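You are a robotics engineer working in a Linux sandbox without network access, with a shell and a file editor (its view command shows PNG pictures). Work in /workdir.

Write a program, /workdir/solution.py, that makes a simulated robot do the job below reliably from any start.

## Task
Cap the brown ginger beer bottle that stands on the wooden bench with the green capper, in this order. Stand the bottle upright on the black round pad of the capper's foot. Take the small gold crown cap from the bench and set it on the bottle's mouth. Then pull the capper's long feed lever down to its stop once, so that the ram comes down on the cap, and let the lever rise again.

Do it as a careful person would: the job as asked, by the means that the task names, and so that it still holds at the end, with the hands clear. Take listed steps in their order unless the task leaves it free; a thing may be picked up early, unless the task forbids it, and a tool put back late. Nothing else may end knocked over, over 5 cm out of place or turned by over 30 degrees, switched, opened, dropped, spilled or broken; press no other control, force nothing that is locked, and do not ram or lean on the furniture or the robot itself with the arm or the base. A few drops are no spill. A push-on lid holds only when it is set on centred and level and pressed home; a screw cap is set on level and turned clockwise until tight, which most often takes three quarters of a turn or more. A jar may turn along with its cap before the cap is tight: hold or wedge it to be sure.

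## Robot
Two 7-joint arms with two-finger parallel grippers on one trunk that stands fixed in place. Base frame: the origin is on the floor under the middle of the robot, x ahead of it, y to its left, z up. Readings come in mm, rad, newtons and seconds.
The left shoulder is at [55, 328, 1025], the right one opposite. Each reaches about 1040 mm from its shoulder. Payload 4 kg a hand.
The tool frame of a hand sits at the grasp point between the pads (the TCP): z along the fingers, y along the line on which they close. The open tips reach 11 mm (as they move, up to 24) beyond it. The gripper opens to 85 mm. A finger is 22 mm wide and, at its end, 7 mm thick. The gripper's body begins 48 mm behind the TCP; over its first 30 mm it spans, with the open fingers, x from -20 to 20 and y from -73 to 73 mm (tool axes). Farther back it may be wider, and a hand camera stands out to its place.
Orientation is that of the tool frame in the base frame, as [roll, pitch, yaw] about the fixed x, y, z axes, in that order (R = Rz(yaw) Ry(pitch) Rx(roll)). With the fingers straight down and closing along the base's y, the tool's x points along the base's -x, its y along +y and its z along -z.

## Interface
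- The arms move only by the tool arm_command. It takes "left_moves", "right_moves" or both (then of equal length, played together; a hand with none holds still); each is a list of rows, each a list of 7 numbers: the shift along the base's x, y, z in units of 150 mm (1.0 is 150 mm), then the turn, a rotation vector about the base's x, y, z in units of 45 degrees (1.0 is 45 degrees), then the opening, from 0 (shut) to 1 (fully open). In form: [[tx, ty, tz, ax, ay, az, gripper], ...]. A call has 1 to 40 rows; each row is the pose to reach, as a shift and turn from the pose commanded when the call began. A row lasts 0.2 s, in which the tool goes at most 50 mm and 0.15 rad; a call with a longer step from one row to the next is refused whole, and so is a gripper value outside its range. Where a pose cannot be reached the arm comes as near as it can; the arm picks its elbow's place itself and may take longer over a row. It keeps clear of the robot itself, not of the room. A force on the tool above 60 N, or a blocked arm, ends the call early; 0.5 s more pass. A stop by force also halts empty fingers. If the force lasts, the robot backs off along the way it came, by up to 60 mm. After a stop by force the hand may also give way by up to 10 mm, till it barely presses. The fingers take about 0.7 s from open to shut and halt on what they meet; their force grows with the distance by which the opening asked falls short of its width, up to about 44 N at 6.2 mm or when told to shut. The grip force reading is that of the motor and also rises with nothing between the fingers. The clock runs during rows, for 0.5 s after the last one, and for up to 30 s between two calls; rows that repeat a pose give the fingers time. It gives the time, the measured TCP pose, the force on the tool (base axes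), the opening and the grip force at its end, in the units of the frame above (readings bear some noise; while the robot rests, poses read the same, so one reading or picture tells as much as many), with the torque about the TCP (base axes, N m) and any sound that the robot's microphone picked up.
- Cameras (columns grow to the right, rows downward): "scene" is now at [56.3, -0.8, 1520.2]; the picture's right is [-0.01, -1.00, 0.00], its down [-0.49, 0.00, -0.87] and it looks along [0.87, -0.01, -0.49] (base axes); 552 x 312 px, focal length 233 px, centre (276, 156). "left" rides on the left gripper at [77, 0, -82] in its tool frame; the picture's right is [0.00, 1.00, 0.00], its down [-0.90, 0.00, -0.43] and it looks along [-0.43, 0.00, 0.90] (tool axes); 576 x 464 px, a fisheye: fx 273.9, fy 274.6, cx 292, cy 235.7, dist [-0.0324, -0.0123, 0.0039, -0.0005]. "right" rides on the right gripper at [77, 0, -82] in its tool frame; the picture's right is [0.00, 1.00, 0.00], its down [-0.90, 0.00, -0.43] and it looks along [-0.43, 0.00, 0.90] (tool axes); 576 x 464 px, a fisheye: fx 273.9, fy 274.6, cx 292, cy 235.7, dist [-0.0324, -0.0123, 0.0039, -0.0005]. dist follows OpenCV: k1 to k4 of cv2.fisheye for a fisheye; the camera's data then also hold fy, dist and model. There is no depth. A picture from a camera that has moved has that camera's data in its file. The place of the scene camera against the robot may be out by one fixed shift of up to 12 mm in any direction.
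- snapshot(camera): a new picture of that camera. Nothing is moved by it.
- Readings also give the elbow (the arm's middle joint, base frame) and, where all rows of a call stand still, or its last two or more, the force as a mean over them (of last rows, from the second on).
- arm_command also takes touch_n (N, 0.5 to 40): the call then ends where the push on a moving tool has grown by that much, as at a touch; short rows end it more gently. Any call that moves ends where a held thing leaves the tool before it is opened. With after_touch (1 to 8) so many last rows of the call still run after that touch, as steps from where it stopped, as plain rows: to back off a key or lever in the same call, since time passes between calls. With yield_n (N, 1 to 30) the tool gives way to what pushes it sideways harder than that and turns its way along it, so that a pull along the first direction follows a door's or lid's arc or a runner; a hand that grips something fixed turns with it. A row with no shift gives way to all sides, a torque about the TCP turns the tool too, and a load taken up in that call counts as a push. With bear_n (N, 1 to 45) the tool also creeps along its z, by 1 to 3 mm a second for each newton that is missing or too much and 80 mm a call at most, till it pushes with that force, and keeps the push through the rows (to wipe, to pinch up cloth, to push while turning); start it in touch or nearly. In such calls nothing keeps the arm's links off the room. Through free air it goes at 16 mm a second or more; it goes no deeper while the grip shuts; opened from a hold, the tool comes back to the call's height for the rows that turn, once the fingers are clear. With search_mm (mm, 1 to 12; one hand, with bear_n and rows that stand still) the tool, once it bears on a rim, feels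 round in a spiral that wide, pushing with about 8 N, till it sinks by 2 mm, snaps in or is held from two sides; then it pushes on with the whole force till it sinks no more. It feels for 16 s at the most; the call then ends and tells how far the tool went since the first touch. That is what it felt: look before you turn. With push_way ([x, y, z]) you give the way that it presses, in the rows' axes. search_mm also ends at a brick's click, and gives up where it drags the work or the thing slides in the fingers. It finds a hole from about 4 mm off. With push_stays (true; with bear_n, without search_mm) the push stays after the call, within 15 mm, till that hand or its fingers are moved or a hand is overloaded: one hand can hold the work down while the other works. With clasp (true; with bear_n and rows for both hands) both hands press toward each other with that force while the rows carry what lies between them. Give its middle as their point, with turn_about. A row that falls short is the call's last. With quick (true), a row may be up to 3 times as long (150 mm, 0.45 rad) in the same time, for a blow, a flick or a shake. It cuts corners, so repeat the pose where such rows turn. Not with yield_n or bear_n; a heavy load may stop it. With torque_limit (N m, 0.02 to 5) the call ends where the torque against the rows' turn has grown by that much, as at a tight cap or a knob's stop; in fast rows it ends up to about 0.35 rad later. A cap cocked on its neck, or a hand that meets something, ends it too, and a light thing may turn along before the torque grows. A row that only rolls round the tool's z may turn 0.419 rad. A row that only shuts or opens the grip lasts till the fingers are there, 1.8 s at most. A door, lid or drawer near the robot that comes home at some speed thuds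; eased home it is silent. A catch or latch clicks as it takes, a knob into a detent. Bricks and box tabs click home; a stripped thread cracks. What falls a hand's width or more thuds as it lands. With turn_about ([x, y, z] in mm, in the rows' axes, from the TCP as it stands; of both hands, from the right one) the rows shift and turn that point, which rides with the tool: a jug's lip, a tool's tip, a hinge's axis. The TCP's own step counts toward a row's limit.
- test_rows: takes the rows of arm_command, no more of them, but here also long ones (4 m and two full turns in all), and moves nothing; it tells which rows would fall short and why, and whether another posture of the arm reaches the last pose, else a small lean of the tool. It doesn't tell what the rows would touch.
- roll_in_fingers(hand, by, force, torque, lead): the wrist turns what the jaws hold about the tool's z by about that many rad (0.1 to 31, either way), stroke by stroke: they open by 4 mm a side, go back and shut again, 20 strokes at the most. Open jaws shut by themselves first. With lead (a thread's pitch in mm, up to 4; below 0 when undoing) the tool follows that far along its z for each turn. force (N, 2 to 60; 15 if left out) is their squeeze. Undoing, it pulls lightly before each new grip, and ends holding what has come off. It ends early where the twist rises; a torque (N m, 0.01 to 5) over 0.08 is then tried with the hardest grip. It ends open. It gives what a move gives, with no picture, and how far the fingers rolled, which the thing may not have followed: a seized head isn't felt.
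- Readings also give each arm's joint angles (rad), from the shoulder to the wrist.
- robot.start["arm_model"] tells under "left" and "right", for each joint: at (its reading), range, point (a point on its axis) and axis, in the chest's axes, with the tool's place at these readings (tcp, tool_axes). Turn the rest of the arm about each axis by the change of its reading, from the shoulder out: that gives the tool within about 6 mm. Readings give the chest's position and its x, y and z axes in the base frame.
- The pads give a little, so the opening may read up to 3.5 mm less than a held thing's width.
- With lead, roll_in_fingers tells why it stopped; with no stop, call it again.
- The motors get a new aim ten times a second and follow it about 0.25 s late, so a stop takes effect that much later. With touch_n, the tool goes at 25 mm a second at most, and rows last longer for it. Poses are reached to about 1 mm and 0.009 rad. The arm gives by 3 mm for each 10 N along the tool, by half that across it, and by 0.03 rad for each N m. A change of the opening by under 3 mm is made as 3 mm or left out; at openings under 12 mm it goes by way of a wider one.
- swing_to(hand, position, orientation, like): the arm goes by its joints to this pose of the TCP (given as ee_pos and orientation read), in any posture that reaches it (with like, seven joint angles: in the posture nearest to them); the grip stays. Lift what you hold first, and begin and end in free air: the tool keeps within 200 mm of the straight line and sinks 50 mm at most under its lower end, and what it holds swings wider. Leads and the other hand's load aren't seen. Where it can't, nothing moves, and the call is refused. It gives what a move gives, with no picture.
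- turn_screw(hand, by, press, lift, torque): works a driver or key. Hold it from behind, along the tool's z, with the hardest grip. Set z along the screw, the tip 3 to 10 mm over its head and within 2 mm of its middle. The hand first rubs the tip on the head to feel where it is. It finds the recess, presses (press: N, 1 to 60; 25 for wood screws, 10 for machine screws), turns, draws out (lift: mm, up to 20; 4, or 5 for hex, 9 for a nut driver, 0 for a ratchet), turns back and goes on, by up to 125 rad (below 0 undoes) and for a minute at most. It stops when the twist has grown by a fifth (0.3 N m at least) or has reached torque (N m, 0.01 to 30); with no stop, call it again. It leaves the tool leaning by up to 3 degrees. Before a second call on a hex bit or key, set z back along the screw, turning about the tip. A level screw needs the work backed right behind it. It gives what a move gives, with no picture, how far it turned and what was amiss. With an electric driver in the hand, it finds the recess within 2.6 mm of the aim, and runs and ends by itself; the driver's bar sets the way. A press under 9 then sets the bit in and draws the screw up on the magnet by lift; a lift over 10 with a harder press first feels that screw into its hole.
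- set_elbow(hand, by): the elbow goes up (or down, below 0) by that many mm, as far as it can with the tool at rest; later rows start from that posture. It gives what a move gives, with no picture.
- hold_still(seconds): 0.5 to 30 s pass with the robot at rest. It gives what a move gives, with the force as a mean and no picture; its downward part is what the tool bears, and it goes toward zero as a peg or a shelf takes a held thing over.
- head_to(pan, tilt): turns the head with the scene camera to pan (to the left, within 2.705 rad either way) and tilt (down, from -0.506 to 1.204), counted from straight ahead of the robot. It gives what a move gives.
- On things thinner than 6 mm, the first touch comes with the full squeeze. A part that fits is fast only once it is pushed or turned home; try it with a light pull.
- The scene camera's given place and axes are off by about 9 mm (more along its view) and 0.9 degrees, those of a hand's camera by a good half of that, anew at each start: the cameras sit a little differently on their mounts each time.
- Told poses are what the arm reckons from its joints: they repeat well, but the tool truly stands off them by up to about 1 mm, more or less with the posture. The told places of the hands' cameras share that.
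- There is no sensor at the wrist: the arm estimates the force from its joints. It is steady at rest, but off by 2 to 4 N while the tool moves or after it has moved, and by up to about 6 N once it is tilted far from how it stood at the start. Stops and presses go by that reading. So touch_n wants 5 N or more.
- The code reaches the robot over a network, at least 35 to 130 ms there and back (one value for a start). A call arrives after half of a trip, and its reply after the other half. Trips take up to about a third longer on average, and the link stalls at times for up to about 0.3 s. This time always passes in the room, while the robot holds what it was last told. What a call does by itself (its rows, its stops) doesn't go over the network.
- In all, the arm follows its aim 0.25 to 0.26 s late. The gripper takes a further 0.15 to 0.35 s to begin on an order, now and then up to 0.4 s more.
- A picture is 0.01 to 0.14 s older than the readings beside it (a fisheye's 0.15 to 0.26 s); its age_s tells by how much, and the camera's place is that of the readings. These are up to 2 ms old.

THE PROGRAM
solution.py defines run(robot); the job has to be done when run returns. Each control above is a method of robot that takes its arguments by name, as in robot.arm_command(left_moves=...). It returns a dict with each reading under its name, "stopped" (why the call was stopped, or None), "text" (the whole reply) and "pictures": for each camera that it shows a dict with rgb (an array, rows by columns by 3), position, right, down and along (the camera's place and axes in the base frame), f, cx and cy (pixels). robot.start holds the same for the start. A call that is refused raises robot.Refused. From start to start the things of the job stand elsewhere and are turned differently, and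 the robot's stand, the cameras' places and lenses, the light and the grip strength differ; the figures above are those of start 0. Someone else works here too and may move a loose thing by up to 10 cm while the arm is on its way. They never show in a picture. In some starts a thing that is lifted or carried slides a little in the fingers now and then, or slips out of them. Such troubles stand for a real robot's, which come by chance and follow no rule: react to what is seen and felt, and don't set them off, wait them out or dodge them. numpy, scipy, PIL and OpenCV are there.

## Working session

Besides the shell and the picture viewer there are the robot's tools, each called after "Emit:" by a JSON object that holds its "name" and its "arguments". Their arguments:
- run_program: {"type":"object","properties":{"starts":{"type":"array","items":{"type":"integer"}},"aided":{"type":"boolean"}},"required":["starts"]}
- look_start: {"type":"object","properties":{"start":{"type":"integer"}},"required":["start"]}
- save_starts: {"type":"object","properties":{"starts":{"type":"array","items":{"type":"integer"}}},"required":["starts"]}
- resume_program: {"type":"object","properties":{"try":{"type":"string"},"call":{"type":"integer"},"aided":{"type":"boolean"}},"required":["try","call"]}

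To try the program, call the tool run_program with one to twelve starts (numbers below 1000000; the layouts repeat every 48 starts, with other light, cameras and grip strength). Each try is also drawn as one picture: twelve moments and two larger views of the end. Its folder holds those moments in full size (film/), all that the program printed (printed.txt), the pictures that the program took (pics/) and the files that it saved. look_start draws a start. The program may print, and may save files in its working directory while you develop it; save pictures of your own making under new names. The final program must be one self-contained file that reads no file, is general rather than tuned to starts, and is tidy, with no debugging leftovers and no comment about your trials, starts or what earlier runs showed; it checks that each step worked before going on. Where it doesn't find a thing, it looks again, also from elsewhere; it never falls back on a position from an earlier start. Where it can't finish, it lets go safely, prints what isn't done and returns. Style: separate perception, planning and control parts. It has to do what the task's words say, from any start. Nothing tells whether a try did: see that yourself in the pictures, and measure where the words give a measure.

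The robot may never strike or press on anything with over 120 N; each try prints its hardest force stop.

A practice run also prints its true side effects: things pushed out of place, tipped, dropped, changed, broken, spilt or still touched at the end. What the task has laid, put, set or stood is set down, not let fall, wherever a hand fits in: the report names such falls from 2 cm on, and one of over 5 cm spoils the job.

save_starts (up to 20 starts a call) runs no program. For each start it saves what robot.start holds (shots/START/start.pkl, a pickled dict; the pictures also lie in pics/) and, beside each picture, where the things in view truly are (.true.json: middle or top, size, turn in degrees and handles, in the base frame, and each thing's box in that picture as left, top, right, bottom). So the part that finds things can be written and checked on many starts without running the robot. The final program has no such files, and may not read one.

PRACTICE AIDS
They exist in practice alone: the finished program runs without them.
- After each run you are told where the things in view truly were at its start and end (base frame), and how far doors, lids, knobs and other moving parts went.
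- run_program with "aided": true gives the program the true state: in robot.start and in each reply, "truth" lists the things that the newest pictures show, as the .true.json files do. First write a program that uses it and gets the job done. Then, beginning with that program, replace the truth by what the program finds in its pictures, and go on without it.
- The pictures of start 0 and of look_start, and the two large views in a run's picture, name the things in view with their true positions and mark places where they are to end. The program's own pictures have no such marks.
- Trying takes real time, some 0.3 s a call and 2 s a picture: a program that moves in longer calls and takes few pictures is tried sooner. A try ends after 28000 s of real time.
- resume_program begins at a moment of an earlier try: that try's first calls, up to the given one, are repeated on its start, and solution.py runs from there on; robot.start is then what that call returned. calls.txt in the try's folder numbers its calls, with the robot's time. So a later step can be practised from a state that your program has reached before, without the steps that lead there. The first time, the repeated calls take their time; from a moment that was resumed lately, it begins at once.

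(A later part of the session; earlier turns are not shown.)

Emit:
{"name": "run_program", "arguments": {"starts": [36,37,38,39,40,41], "aided": false}}

```text
start 36: the program ran to its end; ended at 218 s after 104 calls; force stops 0; side effects: none; picture: runs/034_start36/film.png
truly, at the start (base frame, mm): ginger beer bottle middle [441.0, -115.0, 1011.0], turned 56.0 degrees; bottle capper foot top [640.0, -280.0, 923.0], turned -90.0 degrees; crown cap middle [439.0, -280.0, 908.0], turned -29.0 degrees; left ginger beer bottle's neck top [441.0, -115.0, 1111.0], turned 56.0 degrees; bottle capper lever middle [644.0, -313.0, 1378.0], turned to -0.0 degrees (shut 0.0, open 85.0); gingham jar cover middle [498.0, 417.0, 906.0], its own corners [[581.0, 495.0, 906.0], [424.0, 500.0, 906.0], [416.0, 343.0, 906.0], [574.0, 338.0, 906.0]], 100% lying open; capper ram middle [640.0, -280.0, 1232.0], slid to -0.0 (shut 0.0, open 50.0); fruit press crank middle [552.0, 130.0, 1312.0], turned to 0.0 degrees (shut 0.0, open 360.0); fruit press plate middle [600.0, 130.0, 1250.0], slid to 0.0 (shut 0.0, open 172.0); food tin middle [136.0, -526.0, 895.0], turned 173.0 degrees; gingham jar cover middle [498.0, 657.0, 905.0], its own corners [[574.0, 742.0, 906.0], [417.0, 733.0, 906.0], [423.0, 576.0, 906.0], [581.0, 585.0, 906.0]], 100% lying open; ice cream maker lid middle [747.0, 520.0, 1073.0], turned to -0.0 degrees (shut 0.0, open 100.0); ice cream paddle middle [750.0, 520.0, 1010.0], turned to -0.0 degrees (shut 0.0, open 360.0); food tin middle [136.0, -631.0, 895.0], turned 147.0 degrees; ice cream maker middle [746.0, 520.0, 986.0], turned -90.0 degrees; can crusher lever middle [604.0, -653.0, 1346.0], turned to -0.0 degrees (shut 0.0,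 open 85.0)
truly, at the end (base frame, mm): ginger beer bottle middle [639.0, -279.0, 1029.0], turned 100.0 degrees; bottle capper foot top [640.0, -280.0, 923.0], turned -90.0 degrees; crown cap middle [-89200.0, -19200.0, -99997.0], turned 10.0 degrees; left ginger beer bottle's neck top [639.0, -279.0, 1129.0], turned 100.0 degrees; bottle capper lever middle [644.0, -313.0, 1378.0], turned to -0.0 degrees (shut 0.0, open 85.0); capper ram middle [640.0, -280.0, 1232.0], slid to 0.0 (shut 0.0, open 50.0); can crusher ram middle [600.0, -620.0, 1166.0], slid to -0.0 (shut 0.0, open 115.0); food tin middle [136.0, -526.0, 895.0], turned 173.0 degrees; fruit press crank middle [552.0, 130.0, 1312.0], turned to 0.0 degrees (shut 0.0, open 360.0); jam jar middle [132.0, -629.0, 1209.0], turned -130.0 degrees; jam jar middle [38.0, -525.0, 1209.0], turned 156.0 degrees; fruit press plate middle [600.0, 130.0, 1250.0], slid to 0.0 (shut 0.0, open 172.0); can crusher lever middle [604.0, -653.0, 1346.0], turned to -0.0 degrees (shut 0.0, open 85.0); food tin middle [136.0, -631.0, 895.0], turned 147.0 degrees
truly, parts that move: bottle capper lever turns from 0 (shut) to 85 (open) degrees: -0 at the start, -0 to 54.7 on the way, -0 at the end; capper ram slides from 0 (shut) to 50 (open) mm: -0 at the start, -0 to 32.2 on the way, 0 at the end; fruit press crank turns from 0 (shut) to 360 (open) degrees: 0 at the start, 0 to 0 on the way, 0 at the end; fruit press plate slides from 0 (shut) to 172 (open) mm: 0 at the start, 0 to 0 on the way, 0 at the end; ice cream maker lid turns from 0 (shut) to 100 (open) degrees: -0 at the start, -0 to -0 on the way, -0 at the end; ice cream paddle turns from 0 (shut) to 360 (open) degrees: -0 at the start, -0 to -0 on the way, -0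 at the end; can crusher lever turns from 0 (shut) to 85 (open) degrees: -0 at the start, -0 to -0 on the way, -0 at the end; can crusher ram slides from 0 (shut) to 115 (open) mm: -0 at the start, -0 to -0 on the way, -0 at the end
Could not stand the bottle on the pad yet: the bottle has slipped in the fingers
Done: the bottle stands capped on the pad.

start 37: the program ran to its end; ended at 186 s after 91 calls; force stops 0; side effects: none; picture: runs/034_start37/film.png
truly, at the start (base frame, mm): ginger beer bottle middle [498.0, 321.0, 1011.0], turned -119.0 degrees; bottle capper foot top [651.0, 255.0, 923.0], turned -45.0 degrees; crown cap middle [730.0, 40.0, 908.0], turned 176.0 degrees; left ginger beer bottle's neck top [498.0, 321.0, 1111.0], turned -119.0 degrees; bottle capper lever middle [676.0, 234.0, 1378.0], turned to -0.0 degrees (shut 0.0, open 85.0); jam jar middle [399.0, -344.0, 1209.0], turned -159.0 degrees; jam jar middle [470.0, -274.0, 1209.0], turned -179.0 degrees; jam jar middle [327.0, -421.0, 1209.0], turned -143.0 degrees; jam jar middle [469.0, -424.0, 1209.0], turned -118.0 degrees; jam jar middle [538.0, -351.0, 1209.0], turned -85.0 degrees; fruit press plate middle [332.0, 516.0, 1250.0], slid to 0.0 (shut 0.0, open 172.0); fruit press crank middle [298.0, 482.0, 1312.0], turned to 0.0 degrees (shut 0.0, open 360.0); jam jar middle [396.0, -494.0, 1209.0], turned -113.0 degrees; capper ram middle [651.0, 255.0, 1232.0], slid to -0.0 (shut 0.0, open 50.0); strawberry middle [619.0, 506.0, 925.0], turned -133.0 degrees; berry bowl middle [636.0, 523.0, 926.0], turned -135.0 degrees
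truly, at the end (base frame, mm): ginger beer bottle middle [650.0, 254.0, 1029.0], turned -163.0 degrees; bottle capper foot top [651.0, 255.0, 923.0], turned -45.0 degrees; left ginger beer bottle's neck top [650.0, 254.0, 1129.0], turned -163.0 degrees; bottle capper lever middle [676.0, 234.0, 1378.0], turned to -0.0 degrees (shut 0.0, open 85.0); pickle jar middle [753.0, 425.0, 1549.0], turned -84.0 degrees; hops jar clip middle [641.0, 480.0, 1591.0], turned to -0.0 degrees (shut 0.0, open 80.0); pickle jar middle [823.0, 353.0, 1549.0], turned -5.0 degrees; capper ram middle [651.0, 255.0, 1232.0], slid to 0.0 (shut 0.0, open 50.0); storage jar middle [680.0, 515.0, 1562.0], turned -47.0 degrees; hops jar lid middle [680.0, 515.0, 1634.0], turned to -0.0 degrees (shut 0.0, open 125.0); pickle jar middle [894.0, 278.0, 1549.0], turned -21.0 degrees; yeast jar clip middle [549.0, 575.0, 1591.0], turned to -0.0 degrees (shut 0.0, open 80.0); storage jar middle [589.0, 608.0, 1562.0], turned -50.0 degrees; yeast jar lid middle [589.0, 608.0, 1634.0], turned to -0.0 degrees (shut 0.0, open 125.0); fruit press crank middle [298.0, 482.0, 1312.0], turned to 0.0 degrees (shut 0.0, open 360.0); fruit press plate middle [332.0, 516.0, 1250.0], slid to 0.0 (shut 0.0, open 172.0)
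truly, parts that move: bottle capper lever turns from 0 (shut) to 85 (open) degrees: -0 at the start, -0 to 54.8 on the way, -0 at the end; fruit press plate slides from 0 (shut) to 172 (open) mm: 0 at the start, 0 to 0 on the way, 0 at the end; fruit press crank turns from 0 (shut) to 360 (open) degrees: 0 at the start, 0 to 0 on the way, 0 at the end; capper ram slides from 0 (shut) to 50 (open) mm: -0 at the start, -0 to 32.3 on the way, 0 at the end; can crusher ram slides from 0 (shut) to 115 (open) mm: -0 at the start, -0 to -0 on the way, -0 at the end; can crusher lever turns from 0 (shut) to 85 (open) degrees: -0 at the start, -0 to -0 on the way, -0 at the end; hops jar clip turns from 0 (shut) to 80 (open) degrees: -0 at the start, -0 to -0 on the way, -0 at the end; hops jar lid turns from 0 (shut) to 125 (open) degrees: -0 at the start, -0 to -0 on the way, -0 at the end
Done: the bottle stands capped on the pad.

start 38: the program ran to its end; ended at 176 s after 89 calls; force stops 0; side effects: none; picture: runs/034_start38/film.png
truly, at the start (base frame, mm): ginger beer bottle middle [526.0, 164.0, 1011.0], turned -141.0 degrees; bottle capper foot top [686.0, 290.0, 923.0], turned -45.0 degrees; crown cap middle [749.0, -63.0, 908.0], turned -121.0 degrees; left ginger beer bottle's neck top [526.0, 164.0, 1111.0], turned -141.0 degrees; bottle capper lever middle [712.0, 270.0, 1378.0], turned to -0.0 degrees (shut 0.0, open 85.0); jam jar middle [434.0, -309.0, 1209.0], turned -159.0 degrees; jam jar middle [362.0, -385.0, 1209.0], turned -143.0 degrees; jam jar middle [505.0, -239.0, 1209.0], turned -179.0 degrees; jam jar middle [504.0, -389.0, 1209.0], turned -118.0 degrees; jam jar middle [431.0, -458.0, 1209.0], turned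 -113.0 degrees; jam jar middle [286.0, -457.0, 1209.0], turned -179.0 degrees; jam jar middle [574.0, -316.0, 1209.0], turned -85.0 degrees; fruit press plate middle [368.0, 552.0, 1250.0], slid to 0.0 (shut 0.0, open 172.0); fruit press crank middle [334.0, 517.0, 1312.0], turned to 0.0 degrees (shut 0.0, open 360.0); jam jar middle [359.0, -531.0, 1209.0], turned -131.0 degrees; capper ram middle [686.0, 290.0, 1232.0], slid to -0.0 (shut 0.0, open 50.0)
truly, at the end (base frame, mm): ginger beer bottle middle [685.0, 289.0, 1029.0], turned -156.0 degrees; bottle capper foot top [686.0, 290.0, 923.0], turned -45.0 degrees; crown cap middle [-49462.0, -76615.0, -99996.0], turned -58.0 degrees; left ginger beer bottle's neck top [685.0, 289.0, 1129.0], turned -156.0 degrees; bottle capper lever middle [712.0, 270.0, 1378.0], turned to -0.0 degrees (shut 0.0, open 85.0); capper ram middle [686.0, 290.0, 1232.0], slid to 0.0 (shut 0.0, open 50.0); jam jar middle [505.0, -239.0, 1209.0], turned -179.0 degrees; food tin middle [504.0, -240.0, 895.0], turned -142.0 degrees; fruit press crank middle [334.0, 517.0, 1312.0], turned to 0.0 degrees (shut 0.0, open 360.0); food tin middle [431.0, -312.0, 895.0], turned -180.0 degrees; fruit press plate middle [368.0, 552.0, 1250.0], slid to 0.0 (shut 0.0, open 172.0); jam jar middle [574.0, -316.0, 1209.0], turned -85.0 degrees; food tin middle [578.0, -315.0, 895.0], turned -168.0 degrees; can crusher lever middle [924.0, 1.0, 1346.0], turned to -0.0 degrees (shut 0.0, open 85.0)
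truly, parts that move: bottle capper lever turns from 0 (shut) to 85 (open) degrees: -0 at the start, -0 to 54.8 on the way, -0 at the end; fruit press plate slides from 0 (shut) to 172 (open) mm: 0 at the start, 0 to 0 on the way, 0 at the end; fruit press crank turns from 0 (shut) to 360 (open) degrees: 0 at the start, 0 to 0 on the way, 0 at the end; capper ram slides from 0 (shut) to 50 (open) mm: -0 at the start, -0 to 32.2 on the way, 0 at the end; can crusher ram slides from 0 (shut) to 115 (open) mm: -0 at the start, -0 to -0 on the way, -0 at the end; can crusher lever turns from 0 (shut) to 85 (open) degrees: -0 at the start, -0 to -0 on the way, -0 at the end
Done: the bottle stands capped on the pad.

start 39: the program ran to its end; ended at 174 s after 88 calls; force stops 0; side effects: none; picture: runs/034_start39/film.png
truly, at the start (base frame, mm): ginger beer bottle middle [521.0, 268.0, 1011.0], turned -125.0 degrees; bottle capper foot top [651.0, 255.0, 923.0], turned -45.0 degrees; crown cap middle [532.0, 153.0, 908.0], turned -147.0 degrees; left ginger beer bottle's neck top [521.0, 268.0, 1111.0], turned -125.0 degrees; bottle capper lever middle [676.0, 234.0, 1378.0], turned to -0.0 degrees (shut 0.0, open 85.0); jam jar middle [399.0, -344.0, 1209.0], turned -159.0 degrees; jam jar middle [470.0, -274.0, 1209.0], turned -179.0 degrees; jam jar middle [327.0, -421.0, 1209.0], turned -143.0 degrees; jam jar middle [469.0, -424.0, 1209.0], turned -118.0 degrees; jam jar middle [538.0, -351.0, 1209.0], turned -85.0 degrees; fruit press plate middle [332.0, 516.0, 1250.0], slid to 0.0 (shut 0.0, open 172.0); fruit press crank middle [298.0, 482.0, 1312.0], turned to 0.0 degrees (shut 0.0, open 360.0); jam jar middle [396.0,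 -494.0, 1209.0], turned -113.0 degrees; capper ram middle [651.0, 255.0, 1232.0], slid to -0.0 (shut 0.0, open 50.0); strawberry middle [616.0, 537.0, 923.0], turned 137.0 degrees; berry bowl middle [636.0, 523.0, 926.0], turned -135.0 degrees
truly, at the end (base frame, mm): ginger beer bottle middle [651.0, 254.0, 1029.0], turned -139.0 degrees; bottle capper foot top [651.0, 255.0, 923.0], turned -45.0 degrees; crown cap middle [-49497.0, -76650.0, -99996.0], turned -169.0 degrees; left ginger beer bottle's neck top [651.0, 254.0, 1129.0], turned -139.0 degrees; bottle capper lever middle [676.0, 234.0, 1378.0], turned to -0.0 degrees (shut 0.0, open 85.0); capper ram middle [651.0, 255.0, 1232.0], slid to 0.0 (shut 0.0, open 50.0); food tin middle [468.0, -276.0, 895.0], turned -142.0 degrees; food tin middle [396.0, -347.0, 895.0], turned -180.0 degrees; jam jar middle [470.0, -274.0, 1209.0], turned -179.0 degrees; food tin middle [542.0, -350.0, 895.0], turned -168.0 degrees; fruit press crank middle [298.0, 482.0, 1312.0], turned to 0.0 degrees (shut 0.0, open 360.0); food tin middle [328.0, -419.0, 895.0], turned 180.0 degrees; jam jar middle [399.0, -344.0, 1209.0], turned -159.0 degrees; fruit press plate middle [332.0, 516.0, 1250.0], slid to 0.0 (shut 0.0, open 172.0); food tin middle [468.0, -421.0, 895.0], turned -108.0 degrees; can crusher lever middle [888.0, -34.0, 1346.0], turned to -0.0 degrees (shut 0.0, open 85.0)
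truly, parts that move: bottle capper lever turns from 0 (shut) to 85 (open) degrees: -0 at the start, -0 to 54.8 on the way, -0 at the end; fruit press plate slides from 0 (shut) to 172 (open) mm: 0 at the start, 0 to 0 on the way, 0 at the end; fruit press crank turns from 0 (shut) to 360 (open) degrees: 0 at the start, 0 to 0 on the way, 0 at the end; capper ram slides from 0 (shut) to 50 (open) mm: -0 at the start, -0 to 32.2 on the way, 0 at the end; can crusher ram slides from 0 (shut) to 115 (open) mm: -0 at the start, -0 to -0 on the way, -0 at the end; can crusher lever turns from 0 (shut) to 85 (open) degrees: -0 at the start, -0 to -0 on the way, -0 at the end
Done: the bottle stands capped on the pad.

start 40: the program ran to its end; ended at 193 s after 96 calls; force stops 0; side effects: none; picture: runs/034_start40/film.png
truly, at the start (base frame, mm): ginger beer bottle middle [277.0, 337.0, 1011.0], turned 11.0 degrees; bottle capper foot top [651.0, 255.0, 923.0], turned -45.0 degrees; crown cap middle [718.0, 103.0, 908.0], turned -120.0 degrees; left ginger beer bottle's neck top [277.0, 337.0, 1111.0], turned 11.0 degrees; bottle capper lever middle [676.0, 234.0, 1378.0], turned to -0.0 degrees (shut 0.0, open 85.0); jam jar middle [399.0, -344.0, 1209.0], turned -159.0 degrees; jam jar middle [470.0, -274.0, 1209.0], turned -179.0 degrees; jam jar middle [327.0, -421.0, 1209.0], turned -143.0 degrees; jam jar middle [469.0, -424.0, 1209.0], turned -118.0 degrees; jam jar middle [538.0, -351.0, 1209.0], turned -85.0 degrees; fruit press plate middle [332.0, 516.0, 1250.0], slid to 0.0 (shut 0.0, open 172.0); jam jar middle [396.0, -494.0, 1209.0], turned -113.0 degrees; capper ram middle [651.0, 255.0, 1232.0], slid to -0.0 (shut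 0.0, open 50.0); strawberry middle [619.0, 506.0, 925.0], turned -133.0 degrees; strawberry middle [616.0, 537.0, 923.0], turned 137.0 degrees; berry bowl middle [636.0, 523.0, 926.0], turned -135.0 degrees
truly, at the end (base frame, mm): ginger beer bottle middle [649.0, 254.0, 1029.0], turned -35.0 degrees; bottle capper foot top [651.0, 255.0, 923.0], turned -45.0 degrees; left ginger beer bottle's neck top [649.0, 254.0, 1129.0], turned -35.0 degrees; bottle capper lever middle [676.0, 234.0, 1378.0], turned to -0.0 degrees (shut 0.0, open 85.0); pickle jar middle [753.0, 425.0, 1549.0], turned -84.0 degrees; hops jar clip middle [641.0, 480.0, 1591.0], turned to -0.0 degrees (shut 0.0, open 80.0); pickle jar middle [823.0, 353.0, 1549.0], turned -5.0 degrees; capper ram middle [651.0, 255.0, 1232.0], slid to 0.0 (shut 0.0, open 50.0); storage jar middle [680.0, 515.0, 1562.0], turned -47.0 degrees; hops jar lid middle [680.0, 515.0, 1634.0], turned to -0.0 degrees (shut 0.0, open 125.0); pickle jar middle [894.0, 278.0, 1549.0], turned -21.0 degrees; yeast jar clip middle [549.0, 575.0, 1591.0], turned to -0.0 degrees (shut 0.0, open 80.0); storage jar middle [589.0, 608.0, 1562.0], turned -50.0 degrees; yeast jar lid middle [589.0, 608.0, 1634.0], turned to -0.0 degrees (shut 0.0, open 125.0); fruit press crank middle [298.0, 482.0, 1312.0], turned to 0.0 degrees (shut 0.0, open 360.0); can crusher lever middle [888.0, -34.0, 1346.0], turned to -0.0 degrees (shut 0.0, open 85.0)
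truly, parts that move: bottle capper lever turns from 0 (shut) to 85 (open) degrees: -0 at the start, -0 to 54.9 on the way, -0 at the end; fruit press plate slides from 0 (shut) to 172 (open) mm: 0 at the start, 0 to 0 on the way, 0 at the end; capper ram slides from 0 (shut) to 50 (open) mm: -0 at the start, -0 to 32.3 on the way, 0 at the end; can crusher ram slides from 0 (shut) to 115 (open) mm: -0 at the start, -0 to -0 on the way, -0 at the end; can crusher lever turns from 0 (shut) to 85 (open) degrees: -0 at the start, -0 to -0 on the way, -0 at the end; fruit press crank turns from 0 (shut) to 360 (open) degrees: 0 at the start, 0 to 0 on the way, 0 at the end; hops jar clip turns from 0 (shut) to 80 (open) degrees: -0 at the start, -0 to -0 on the way, -0 at the end; hops jar lid turns from 0 (shut) to 125 (open) degrees: -0 at the start, -0 to -0 on the way, -0 at the end
Done: the bottle stands capped on the pad.

start 41: the program ran to its end; ended at 174 s after 91 calls; force stops 0; side effects: none; picture: runs/034_start41/film.png
truly, at the start (base frame, mm): ginger beer bottle middle [545.0, 342.0, 1011.0], turned -11.0 degrees; bottle capper foot top [651.0, 255.0, 923.0], turned -45.0 degrees; crown cap middle [705.0, -100.0, 908.0], turned -122.0 degrees; left ginger beer bottle's neck top [545.0, 342.0, 1111.0], turned -11.0 degrees; bottle capper lever middle [676.0, 234.0, 1378.0], turned to -0.0 degrees (shut 0.0, open 85.0); jam jar middle [399.0, -344.0, 1209.0], turned -159.0 degrees; jam jar middle [470.0, -274.0, 1209.0], turned -179.0 degrees; jam jar middle [327.0, -421.0, 1209.0], turned -143.0 degrees; jam jar middle [469.0, -424.0, 1209.0], turned -118.0 degrees; jam jar middle [538.0, -351.0, 1209.0], turned -85.0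 degrees; fruit press plate middle [332.0, 516.0, 1250.0], slid to 0.0 (shut 0.0, open 172.0); jam jar middle [396.0, -494.0, 1209.0], turned -113.0 degrees; capper ram middle [651.0, 255.0, 1232.0], slid to -0.0 (shut 0.0, open 50.0); berry bowl middle [636.0, 523.0, 926.0], turned -135.0 degrees; strawberry middle [655.0, 502.0, 924.0], turned -45.0 degrees; food tin middle [396.0, -347.0, 895.0], turned -180.0 degrees
truly, at the end (base frame, mm): ginger beer bottle middle [649.0, 255.0, 1029.0], turned -11.0 degrees; bottle capper foot top [651.0, 255.0, 923.0], turned -45.0 degrees; left ginger beer bottle's neck top [649.0, 255.0, 1129.0], turned -11.0 degrees; bottle capper lever middle [676.0, 234.0, 1378.0], turned to -0.0 degrees (shut 0.0, open 85.0); jam jar middle [399.0, -344.0, 1209.0], turned -159.0 degrees; jam jar middle [470.0, -274.0, 1209.0], turned -179.0 degrees; jam jar middle [327.0, -421.0, 1209.0], turned -143.0 degrees; jam jar middle [469.0, -424.0, 1209.0], turned -118.0 degrees; jam jar middle [538.0, -351.0, 1209.0], turned -85.0 degrees; pickle jar middle [753.0, 425.0, 1549.0], turned -84.0 degrees; pickle jar middle [823.0, 353.0, 1549.0], turned -5.0 degrees; capper ram middle [651.0, 255.0, 1232.0], slid to 0.0 (shut 0.0, open 50.0); jam jar middle [396.0, -494.0, 1209.0], turned -113.0 degrees; jam jar middle [251.0, -492.0, 1209.0], turned -179.0 degrees; storage jar middle [471.0, -297.0, 1550.0], turned -139.0 degrees; storage jar middle [384.0, -391.0, 1550.0], turned -133.0 degrees
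truly, parts that move: bottle capper lever turns from 0 (shut) to 85 (open) degrees: -0 at the start, -0 to 54.8 on the way, -0 at the end; fruit press plate slides from 0 (shut) to 172 (open) mm: 0 at the start, 0 to 0 on the way, 0 at the end; capper ram slides from 0 (shut) to 50 (open) mm: -0 at the start, -0 to 32.3 on the way, 0 at the end; can crusher lever turns from 0 (shut) to 85 (open) degrees: -0 at the start, -0 to -0 on the way, -0 at the end; can crusher ram slides from 0 (shut) to 115 (open) mm: -0 at the start, -0 to -0 on the way, -0 at the end; fruit press crank turns from 0 (shut) to 360 (open) degrees: 0 at the start, 0 to 0 on the way, 0 at the end
Done: the bottle stands capped on the pad.
```

```bash
cd /workdir/runs; ls 034_start37/film; ls 034_start37/pics | tail -4; python -c "
from PIL import Image; print(Image.open('034_start37/film.png').size)"
```

```text
00_0s.png
01_17s.png
02_37s.png
03_50s.png
04_72s.png
05_78s.png
06_96s.png
07_107s.png
08_129s.png
09_152s.png
10_182s.png
11_186s.png
089_right.json
089_right.png
115_scene.json
115_scene.png
(1280, 1000)
```

View /workdir/runs/034_start37/film.png

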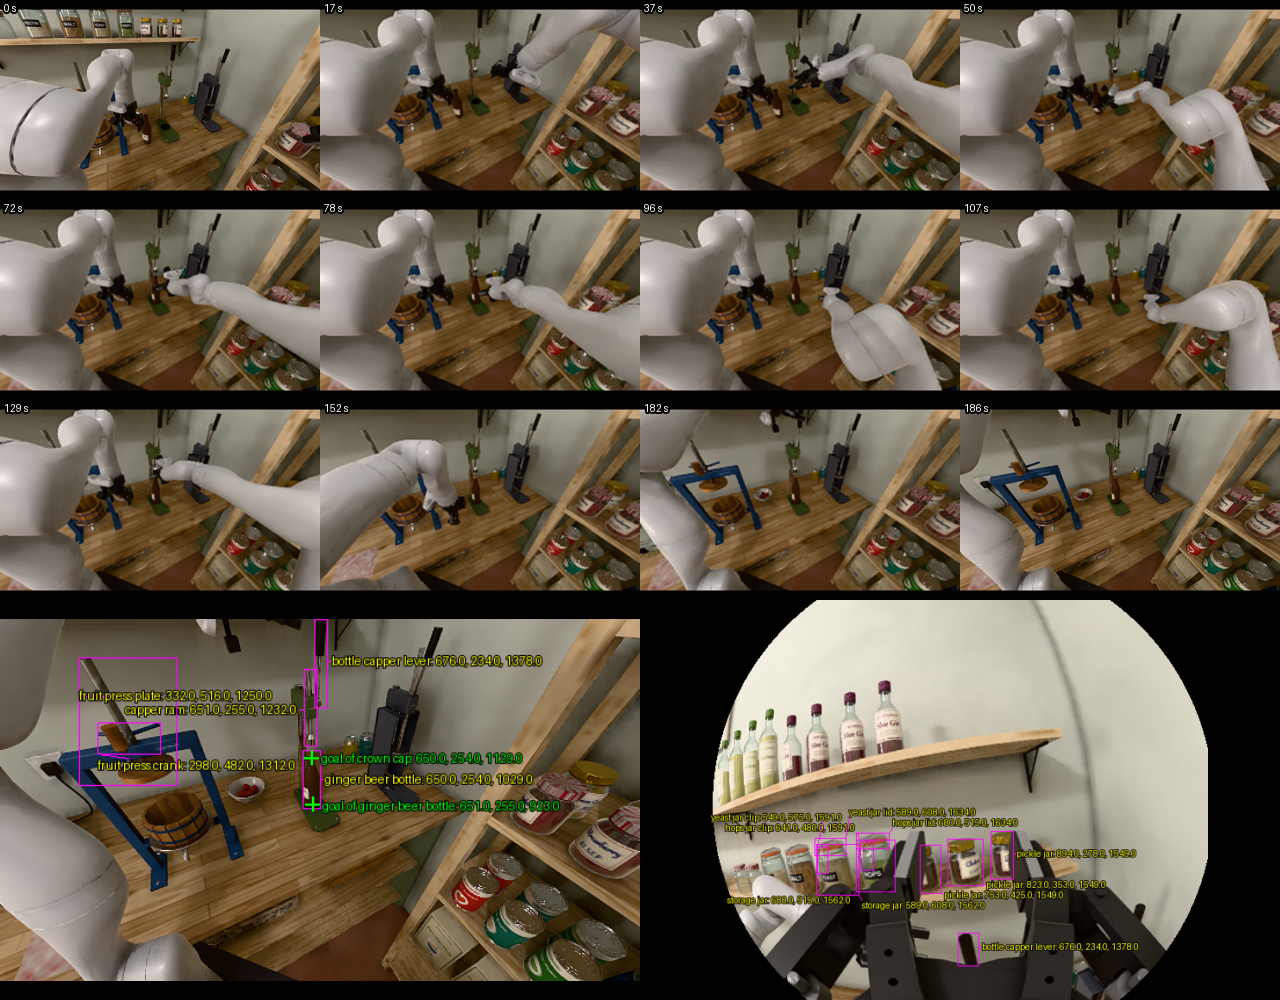

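Emit:
{"name": "run_program", "arguments": {"starts": [42,43,44,45,46,47], "aided": false}}

```text
start 42: the program ran to its end; ended at 199 s after 96 calls; force stops 0; side effects: none; picture: runs/035_start42/film.png
truly, at the start (base frame, mm): ginger beer bottle middle [362.0, 223.0, 1011.0], turned -8.0 degrees; bottle capper foot top [651.0, 255.0, 923.0], turned -45.0 degrees; crown cap middle [544.0, 274.0, 908.0], turned -9.0 degrees; left ginger beer bottle's neck top [362.0, 223.0, 1111.0], turned -8.0 degrees; bottle capper lever middle [676.0, 234.0, 1378.0], turned to -0.0 degrees (shut 0.0, open 85.0); jam jar middle [399.0, -344.0, 1209.0], turned -159.0 degrees; jam jar middle [470.0, -274.0, 1209.0], turned -179.0 degrees; jam jar middle [327.0, -421.0, 1209.0], turned -143.0 degrees; jam jar middle [469.0, -424.0, 1209.0], turned -118.0 degrees; jam jar middle [538.0, -351.0, 1209.0], turned -85.0 degrees; fruit press plate middle [332.0, 516.0, 1250.0], slid to 0.0 (shut 0.0, open 172.0); jam jar middle [396.0, -494.0, 1209.0], turned -113.0 degrees; storage jar middle [471.0, -297.0, 1550.0], turned -139.0 degrees; storage jar middle [384.0, -391.0, 1550.0], turned -133.0 degrees; capper ram middle [651.0, 255.0, 1232.0], slid to -0.0 (shut 0.0, open 50.0); strawberry middle [619.0, 506.0, 925.0], turned -133.0 degrees
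truly, at the end (base frame, mm): ginger beer bottle middle [649.0, 254.0, 1029.0], turned -39.0 degrees; bottle capper foot top [651.0, 255.0, 923.0], turned -45.0 degrees; left ginger beer bottle's neck top [649.0, 254.0, 1129.0], turned -39.0 degrees; bottle capper lever middle [676.0, 234.0, 1378.0], turned to -0.0 degrees (shut 0.0, open 85.0); capper ram middle [651.0, 255.0, 1232.0], slid to 0.0 (shut 0.0, open 50.0); pickle jar middle [753.0, 425.0, 1549.0], turned -84.0 degrees; pickle jar middle [823.0, 353.0, 1549.0], turned -5.0 degrees; pickle jar middle [894.0, 278.0, 1549.0], turned -21.0 degrees; fruit press plate middle [332.0, 516.0, 1250.0], slid to 0.0 (shut 0.0, open 172.0); fruit press crank middle [298.0, 482.0, 1312.0], turned to 0.0 degrees (shut 0.0, open 360.0); can crusher ram middle [863.0, -14.0, 1166.0], slid to -0.0 (shut 0.0, open 115.0); jam jar middle [470.0, -274.0, 1209.0], turned -179.0 degrees; strawberry middle [619.0, 506.0, 925.0], turned -133.0 degrees; can crusher lever middle [888.0, -34.0, 1346.0], turned to -0.0 degrees (shut 0.0, open 85.0)
truly, parts that move: bottle capper lever turns from 0 (shut) to 85 (open) degrees: -0 at the start, -0 to 54.8 on the way, -0 at the end; fruit press plate slides from 0 (shut) to 172 (open) mm: 0 at the start, 0 to 0 on the way, 0 at the end; capper ram slides from 0 (shut) to 50 (open) mm: -0 at the start, -0 to 32.2 on the way, 0 at the end; can crusher ram slides from 0 (shut) to 115 (open) mm: -0 at the start, -0 to -0 on the way, -0 at the end; fruit press crank turns from 0 (shut) to 360 (open) degrees: 0 at the start, 0 to 0 on the way, 0 at the end; can crusher lever turns from 0 (shut) to 85 (open) degrees: -0 at the start, -0 to -0 on the way, -0 at the end
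Done: the bottle stands capped on the pad.

start 43: the program ran to its end; ended at 182 s after 96 calls; force stops 0; side effects: none; picture: runs/035_start43/film.png
truly, at the start (base frame, mm): ginger beer bottle middle [631.0, 276.0, 1011.0], turned 109.0 degrees; bottle capper foot top [792.0, 255.0, 923.0], turned -45.0 degrees; left ginger beer bottle's neck top [631.0, 276.0, 1111.0], turned 109.0 degrees; bottle capper lever middle [818.0, 234.0, 1378.0], turned to -0.0 degrees (shut 0.0, open 85.0); jam jar middle [468.0, -421.0, 1209.0], turned -143.0 degrees; jam jar middle [392.0, -492.0, 1209.0], turned -179.0 degrees; jam jar middle [540.0, -344.0, 1209.0], turned -159.0 degrees; fruit press plate middle [474.0, 516.0, 1250.0], slid to 0.0 (shut 0.0, open 172.0); jam jar middle [537.0, -494.0, 1209.0], turned -113.0 degrees; fruit press crank middle [440.0, 482.0, 1312.0], turned to 0.0 degrees (shut 0.0, open 360.0); jam jar middle [611.0, -274.0, 1209.0], turned -179.0 degrees; jam jar middle [610.0, -424.0, 1209.0], turned -118.0 degrees; food tin middle [470.0, -419.0, 895.0], turned 180.0 degrees; food tin middle [393.0, -491.0, 895.0], turned -89.0 degrees; food tin middle [537.0, -347.0, 895.0], turned -180.0 degrees; jam jar middle [680.0, -351.0, 1209.0], turned -85.0 degrees
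truly, at the end (base frame, mm): ginger beer bottle middle [797.0, 260.0, 1029.0], turned 107.0 degrees; bottle capper foot top [792.0, 255.0, 923.0], turned -45.0 degrees; left ginger beer bottle's neck top [797.0, 260.0, 1129.0], turned 107.0 degrees; bottle capper lever middle [818.0, 234.0, 1378.0], turned to -0.0 degrees (shut 0.0, open 85.0); capper ram middle [792.0, 255.0, 1232.0], slid to 0.0 (shut 0.0, open 50.0); pickle jar middle [894.0, 425.0, 1549.0], turned -84.0 degrees; pickle jar middle [965.0, 353.0, 1549.0], turned -5.0 degrees; pickle jar middle [1036.0, 278.0, 1549.0], turned -21.0 degrees; can crusher ram middle [1004.0, -14.0, 1166.0], slid to -0.0 (shut 0.0, open 115.0); fruit press crank middle [440.0, 482.0, 1312.0], turned to 0.0 degrees (shut 0.0, open 360.0); jam jar middle [611.0, -274.0, 1209.0], turned -179.0 degrees; fruit press plate middle [474.0, 516.0, 1250.0], slid to 0.0 (shut 0.0, open 172.0); can crusher lever middle [1030.0, -34.0, 1346.0], turned to -0.0 degrees (shut 0.0, open 85.0)
truly, parts that move: bottle capper lever turns from 0 (shut) to 85 (open) degrees: -0 at the start, -0 to 54.8 on the way, -0 at the end; fruit press plate slides from 0 (shut) to 172 (open) mm: 0 at the start, 0 to 0 on the way, 0 at the end; fruit press crank turns from 0 (shut) to 360 (open) degrees: 0 at the start, 0 to 0 on the way, 0 at the end; capper ram slides from 0 (shut) to 50 (open) mm: -0 at the start, -0 to 32.2 on the way, 0 at the end; can crusher ram slides from 0 (shut) to 115 (open) mm: -0 at the start, -0 to -0 on the way, -0 at the end; can crusher lever turns from 0 (shut) to 85 (open) degrees: -0 at the start, -0 to -0 on the way, -0 at the end; hops jar clip turns from 0 (shut) to 80 (open) degrees: -0 at the start, -0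 to -0 on the way, -0 at the end; hops jar lid turns from 0 (shut) to 125 (open) degrees: -0 at the start, -0 to -0 on the way, -0 at the end
Done: the bottle stands capped on the pad.

start 44: the program ran to its end; ended at 167 s after 88 calls; force stops 0; side effects: none; picture: runs/035_start44/film.png
truly, at the start (base frame, mm): ginger beer bottle middle [480.0, 146.0, 1011.0], turned 8.0 degrees; bottle capper foot top [686.0, 290.0, 923.0], turned -45.0 degrees; crown cap middle [518.0, 81.0, 908.0], turned -137.0 degrees; left ginger beer bottle's neck top [480.0, 146.0, 1111.0], turned 8.0 degrees; bottle capper lever middle [712.0, 270.0, 1378.0], turned to -0.0 degrees (shut 0.0, open 85.0); jam jar middle [434.0, -309.0, 1209.0], turned -159.0 degrees; jam jar middle [362.0, -385.0, 1209.0], turned -143.0 degrees; jam jar middle [505.0, -239.0, 1209.0], turned -179.0 degrees; jam jar middle [504.0, -389.0, 1209.0], turned -118.0 degrees; jam jar middle [431.0, -458.0, 1209.0], turned -113.0 degrees; jam jar middle [286.0, -457.0, 1209.0], turned -179.0 degrees; jam jar middle [574.0, -316.0, 1209.0], turned -85.0 degrees; fruit press plate middle [368.0, 552.0, 1250.0], slid to 0.0 (shut 0.0, open 172.0); jam jar middle [359.0, -531.0, 1209.0], turned -131.0 degrees; capper ram middle [686.0, 290.0, 1232.0], slid to -0.0 (shut 0.0, open 50.0); food tin middle [431.0, -312.0, 895.0], turned -180.0 degrees
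truly, at the end (base frame, mm): ginger beer bottle middle [686.0, 290.0, 1029.0], turned -6.0 degrees; bottle capper foot top [686.0, 290.0, 923.0], turned -45.0 degrees; left ginger beer bottle's neck top [686.0, 290.0, 1129.0], turned -6.0 degrees; bottle capper lever middle [712.0, 270.0, 1378.0], turned to -0.0 degrees (shut 0.0, open 85.0); capper ram middle [686.0, 290.0, 1232.0], slid to 0.0 (shut 0.0, open 50.0); food tin middle [504.0, -240.0, 895.0], turned -142.0 degrees; food tin middle [431.0, -312.0, 895.0], turned -180.0 degrees; food tin middle [364.0, -383.0, 895.0], turned 180.0 degrees; jam jar middle [505.0, -239.0, 1209.0], turned -179.0 degrees; jam jar middle [434.0, -309.0, 1209.0], turned -159.0 degrees; food tin middle [578.0, -315.0, 895.0], turned -168.0 degrees; fruit press crank middle [334.0, 517.0, 1312.0], turned to 0.0 degrees (shut 0.0, open 360.0); food tin middle [503.0, -385.0, 895.0], turned -108.0 degrees; fruit press plate middle [368.0, 552.0, 1250.0], slid to 0.0 (shut 0.0, open 172.0); food tin middle [287.0, -456.0, 895.0], turned -89.0 degrees; food tin middle [430.0, -456.0, 895.0], turned 178.0 degrees
truly, parts that move: bottle capper lever turns from 0 (shut) to 85 (open) degrees: -0 at the start, -0 to 54.9 on the way, -0 at the end; fruit press plate slides from 0 (shut) to 172 (open) mm: 0 at the start, 0 to 0 on the way, 0 at the end; capper ram slides from 0 (shut) to 50 (open) mm: -0 at the start, -0 to 32.3 on the way, 0 at the end; can crusher ram slides from 0 (shut) to 115 (open) mm: -0 at the start, -0 to -0 on the way, -0 at the end; fruit press crank turns from 0 (shut) to 360 (open) degrees: 0 at the start, 0 to 0 on the way, 0 at the end; can crusher lever turns from 0 (shut) to 85 (open) degrees: -0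 at the start, -0 to -0 on the way, -0 at the end
Done: the bottle stands capped on the pad.

start 45: the program ran to its end; ended at 207 s after 91 calls; force stops 0; side effects: none; picture: runs/035_start45/film.png
truly, at the start (base frame, mm): ginger beer bottle middle [349.0, 371.0, 1011.0], turned -149.0 degrees; bottle capper foot top [686.0, 290.0, 923.0], turned -45.0 degrees; crown cap middle [617.0, 340.0, 908.0], turned 20.0 degrees; left ginger beer bottle's neck top [349.0, 371.0, 1111.0], turned -149.0 degrees; bottle capper lever middle [712.0, 270.0, 1378.0], turned to -0.0 degrees (shut 0.0, open 85.0); jam jar middle [434.0, -309.0, 1209.0], turned -159.0 degrees; jam jar middle [362.0, -385.0, 1209.0], turned -143.0 degrees; jam jar middle [505.0, -239.0, 1209.0], turned -179.0 degrees; jam jar middle [504.0, -389.0, 1209.0], turned -118.0 degrees; jam jar middle [431.0, -458.0, 1209.0], turned -113.0 degrees; jam jar middle [286.0, -457.0, 1209.0], turned -179.0 degrees; jam jar middle [574.0, -316.0, 1209.0], turned -85.0 degrees; fruit press plate middle [368.0, 552.0, 1250.0], slid to 0.0 (shut 0.0, open 172.0); fruit press crank middle [334.0, 517.0, 1312.0], turned to 0.0 degrees (shut 0.0, open 360.0); jam jar middle [359.0, -531.0, 1209.0], turned -131.0 degrees; capper ram middle [686.0, 290.0, 1232.0], slid to -0.0 (shut 0.0, open 50.0)
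truly, at the end (base frame, mm): ginger beer bottle middle [685.0, 290.0, 1029.0], turned -174.0 degrees; bottle capper foot top [686.0, 290.0, 923.0], turned -45.0 degrees; crown cap middle [-49462.0, -76615.0, -99996.0], turned 50.0 degrees; left ginger beer bottle's neck top [685.0, 290.0, 1129.0], turned -174.0 degrees; bottle capper lever middle [712.0, 270.0, 1378.0], turned to -0.0 degrees (shut 0.0, open 85.0); pickle jar middle [788.0, 460.0, 1549.0], turned -84.0 degrees; hops jar clip middle [677.0, 515.0, 1591.0], turned to -0.0 degrees (shut 0.0, open 80.0); pickle jar middle [859.0, 388.0, 1549.0], turned -5.0 degrees; capper ram middle [686.0, 290.0, 1232.0], slid to 0.0 (shut 0.0, open 50.0); storage jar middle [715.0, 551.0, 1562.0], turned -47.0 degrees; hops jar lid middle [715.0, 551.0, 1634.0], turned to -0.0 degrees (shut 0.0, open 125.0); pickle jar middle [929.0, 313.0, 1549.0], turned -21.0 degrees; yeast jar clip middle [584.0, 610.0, 1591.0], turned to -0.0 degrees (shut 0.0, open 80.0); storage jar middle [624.0, 644.0, 1562.0], turned -50.0 degrees; yeast jar lid middle [624.0, 644.0, 1634.0], turned to -0.0 degrees (shut 0.0, open 125.0); fruit press crank middle [334.0, 517.0, 1312.0], turned to 0.0 degrees (shut 0.0, open 360.0)
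truly, parts that move: bottle capper lever turns from 0 (shut) to 85 (open) degrees: -0 at the start, -0 to 54.8 on the way, -0 at the end; fruit press plate slides from 0 (shut) to 172 (open) mm: 0 at the start, 0 to 0 on the way, 0 at the end; fruit press crank turns from 0 (shut) to 360 (open) degrees: 0 at the start, 0 to 0 on the way, 0 at the end; capper ram slides from 0 (shut) to 50 (open) mm: -0 at the start, -0 to 32.2 on the way, 0 at the end; can crusher ram slides from 0 (shut) to 115 (open) mm: -0 at the start, -0 to -0 on the way, -0 at the end; can crusher lever turns from 0 (shut) to 85 (open) degrees: -0 at the start, -0 to -0 on the way, -0 at the end; hops jar clip turns from 0 (shut) to 80 (open) degrees: -0 at the start, -0 to -0 on the way, -0 at the end; hops jar lid turns from 0 (shut) to 125 (open) degrees: -0 at the start, -0 to -0 on the way, -0 at the end
Done: the bottle stands capped on the pad.

start 46: the program ran to its end; ended at 182 s after 90 calls; force stops 0; side effects: none; picture: runs/035_start46/film.png
truly, at the start (base frame, mm): ginger beer bottle middle [383.0, 179.0, 1011.0], turned -160.0 degrees; bottle capper foot top [651.0, 255.0, 923.0], turned -45.0 degrees; crown cap middle [704.0, -118.0, 908.0], turned 170.0 degrees; left ginger beer bottle's neck top [383.0, 179.0, 1111.0], turned -160.0 degrees; bottle capper lever middle [676.0, 234.0, 1378.0], turned to -0.0 degrees (shut 0.0, open 85.0); jam jar middle [399.0, -344.0, 1209.0], turned -159.0 degrees; jam jar middle [470.0, -274.0, 1209.0], turned -179.0 degrees; jam jar middle [327.0, -421.0, 1209.0], turned -143.0 degrees; jam jar middle [469.0, -424.0, 1209.0], turned -118.0 degrees; jam jar middle [538.0, -351.0, 1209.0], turned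 -85.0 degrees; fruit press plate middle [332.0, 516.0, 1250.0], slid to 0.0 (shut 0.0, open 172.0); jam jar middle [396.0, -494.0, 1209.0], turned -113.0 degrees; jam jar middle [251.0, -492.0, 1209.0], turned -179.0 degrees; storage jar middle [471.0, -297.0, 1550.0], turned -139.0 degrees; storage jar middle [384.0, -391.0, 1550.0], turned -133.0 degrees; capper ram middle [651.0, 255.0, 1232.0], slid to -0.0 (shut 0.0, open 50.0)
truly, at the end (base frame, mm): ginger beer bottle middle [651.0, 255.0, 1029.0], turned -170.0 degrees; bottle capper foot top [651.0, 255.0, 923.0], turned -45.0 degrees; crown cap middle [-49497.0, -76650.0, -99996.0], turned -137.0 degrees; left ginger beer bottle's neck top [651.0, 255.0, 1129.0], turned -170.0 degrees; bottle capper lever middle [676.0, 234.0, 1378.0], turned to -0.0 degrees (shut 0.0, open 85.0); capper ram middle [651.0, 255.0, 1232.0], slid to 0.0 (shut 0.0, open 50.0); fruit press crank middle [298.0, 482.0, 1312.0], turned to 0.0 degrees (shut 0.0, open 360.0); fruit press plate middle [332.0, 516.0, 1250.0], slid to 0.0 (shut 0.0, open 172.0); jam jar middle [470.0, -274.0, 1209.0], turned -179.0 degrees; can crusher lever middle [888.0, -34.0, 1346.0], turned to -0.0 degrees (shut 0.0, open 85.0)
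truly, parts that move: bottle capper lever turns from 0 (shut) to 85 (open) degrees: -0 at the start, -0 to 54.8 on the way, -0 at the end; fruit press plate slides from 0 (shut) to 172 (open) mm: 0 at the start, 0 to 0 on the way, 0 at the end; capper ram slides from 0 (shut) to 50 (open) mm: -0 at the start, -0 to 32.2 on the way, 0 at the end; can crusher ram slides from 0 (shut) to 115 (open) mm: -0 at the start, -0 to -0 on the way, -0 at the end; can crusher lever turns from 0 (shut) to 85 (open) degrees: -0 at the start, -0 to -0 on the way, -0 at the end; fruit press crank turns from 0 (shut) to 360 (open) degrees: 0 at the start, 0 to 0 on the way, 0 at the end
Done: the bottle stands capped on the pad.

start 47: the program ran to its end; ended at 191 s after 90 calls; force stops 0; side effects: none; picture: runs/035_start47/film.png
truly, at the start (base frame, mm): ginger beer bottle middle [440.0, 315.0, 1011.0], turned -135.0 degrees; bottle capper foot top [651.0, 255.0, 923.0], turned -45.0 degrees; left ginger beer bottle's neck top [440.0, 315.0, 1111.0], turned -135.0 degrees; bottle capper lever middle [676.0, 234.0, 1378.0], turned to -0.0 degrees (shut 0.0, open 85.0); jam jar middle [399.0, -344.0, 1209.0], turned -159.0 degrees; jam jar middle [470.0, -274.0, 1209.0], turned -179.0 degrees; jam jar middle [327.0, -421.0, 1209.0], turned -143.0 degrees; jam jar middle [469.0, -424.0, 1209.0], turned -118.0 degrees; jam jar middle [538.0, -351.0, 1209.0], turned -85.0 degrees; fruit press plate middle [332.0, 516.0, 1250.0], slid to 0.0 (shut 0.0, open 172.0); fruit press crank middle [298.0, 482.0, 1312.0], turned to 0.0 degrees (shut 0.0, open 360.0); jam jar middle [396.0, -494.0, 1209.0], turned -113.0 degrees; jam jar middle [251.0,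 -492.0, 1209.0], turned -179.0 degrees; storage jar middle [471.0, -297.0, 1550.0], turned -139.0 degrees; storage jar middle [384.0, -391.0, 1550.0], turned -133.0 degrees; capper ram middle [651.0, 255.0, 1232.0], slid to -0.0 (shut 0.0, open 50.0)
truly, at the end (base frame, mm): ginger beer bottle middle [652.0, 254.0, 1029.0], turned 165.0 degrees; bottle capper foot top [651.0, 255.0, 923.0], turned -45.0 degrees; left ginger beer bottle's neck top [652.0, 254.0, 1129.0], turned 165.0 degrees; bottle capper lever middle [676.0, 234.0, 1378.0], turned to -0.0 degrees (shut 0.0, open 85.0); pickle jar middle [753.0, 425.0, 1549.0], turned -84.0 degrees; capper ram middle [651.0, 255.0, 1232.0], slid to 0.0 (shut 0.0, open 50.0); hops jar clip middle [641.0, 480.0, 1591.0], turned to -0.0 degrees (shut 0.0, open 80.0); storage jar middle [680.0, 515.0, 1562.0], turned -47.0 degrees; hops jar lid middle [680.0, 515.0, 1634.0], turned to -0.0 degrees (shut 0.0, open 125.0); pickle jar middle [894.0, 278.0, 1549.0], turned -21.0 degrees; storage jar middle [589.0, 608.0, 1562.0], turned -50.0 degrees; fruit press crank middle [298.0, 482.0, 1312.0], turned to 0.0 degrees (shut 0.0, open 360.0); fruit press plate middle [332.0, 516.0, 1250.0], slid to 0.0 (shut 0.0, open 172.0); can crusher lever middle [888.0, -34.0, 1346.0], turned to -0.0 degrees (shut 0.0, open 85.0)
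truly, parts that move: bottle capper lever turns from 0 (shut) to 85 (open) degrees: -0 at the start, -0 to 54.9 on the way, -0 at the end; fruit press plate slides from 0 (shut) to 172 (open) mm: 0 at the start, 0 to 0 on the way, 0 at the end; fruit press crank turns from 0 (shut) to 360 (open) degrees: 0 at the start, 0 to 0 on the way, 0 at the end; capper ram slides from 0 (shut) to 50 (open) mm: -0 at the start, -0 to 32.3 on the way, 0 at the end; can crusher ram slides from 0 (shut) to 115 (open) mm: -0 at the start, -0 to -0 on the way, -0 at the end; can crusher lever turns from 0 (shut) to 85 (open) degrees: -0 at the start, -0 to -0 on the way, -0 at the end; hops jar clip turns from 0 (shut) to 80 (open) degrees: -0 at the start, -0 to -0 on the way, -0 at the end; hops jar lid turns from 0 (shut) to 125 (open) degrees: -0 at the start, -0 to -0 on the way, -0 at the end
Done: the bottle stands capped on the pad.
```

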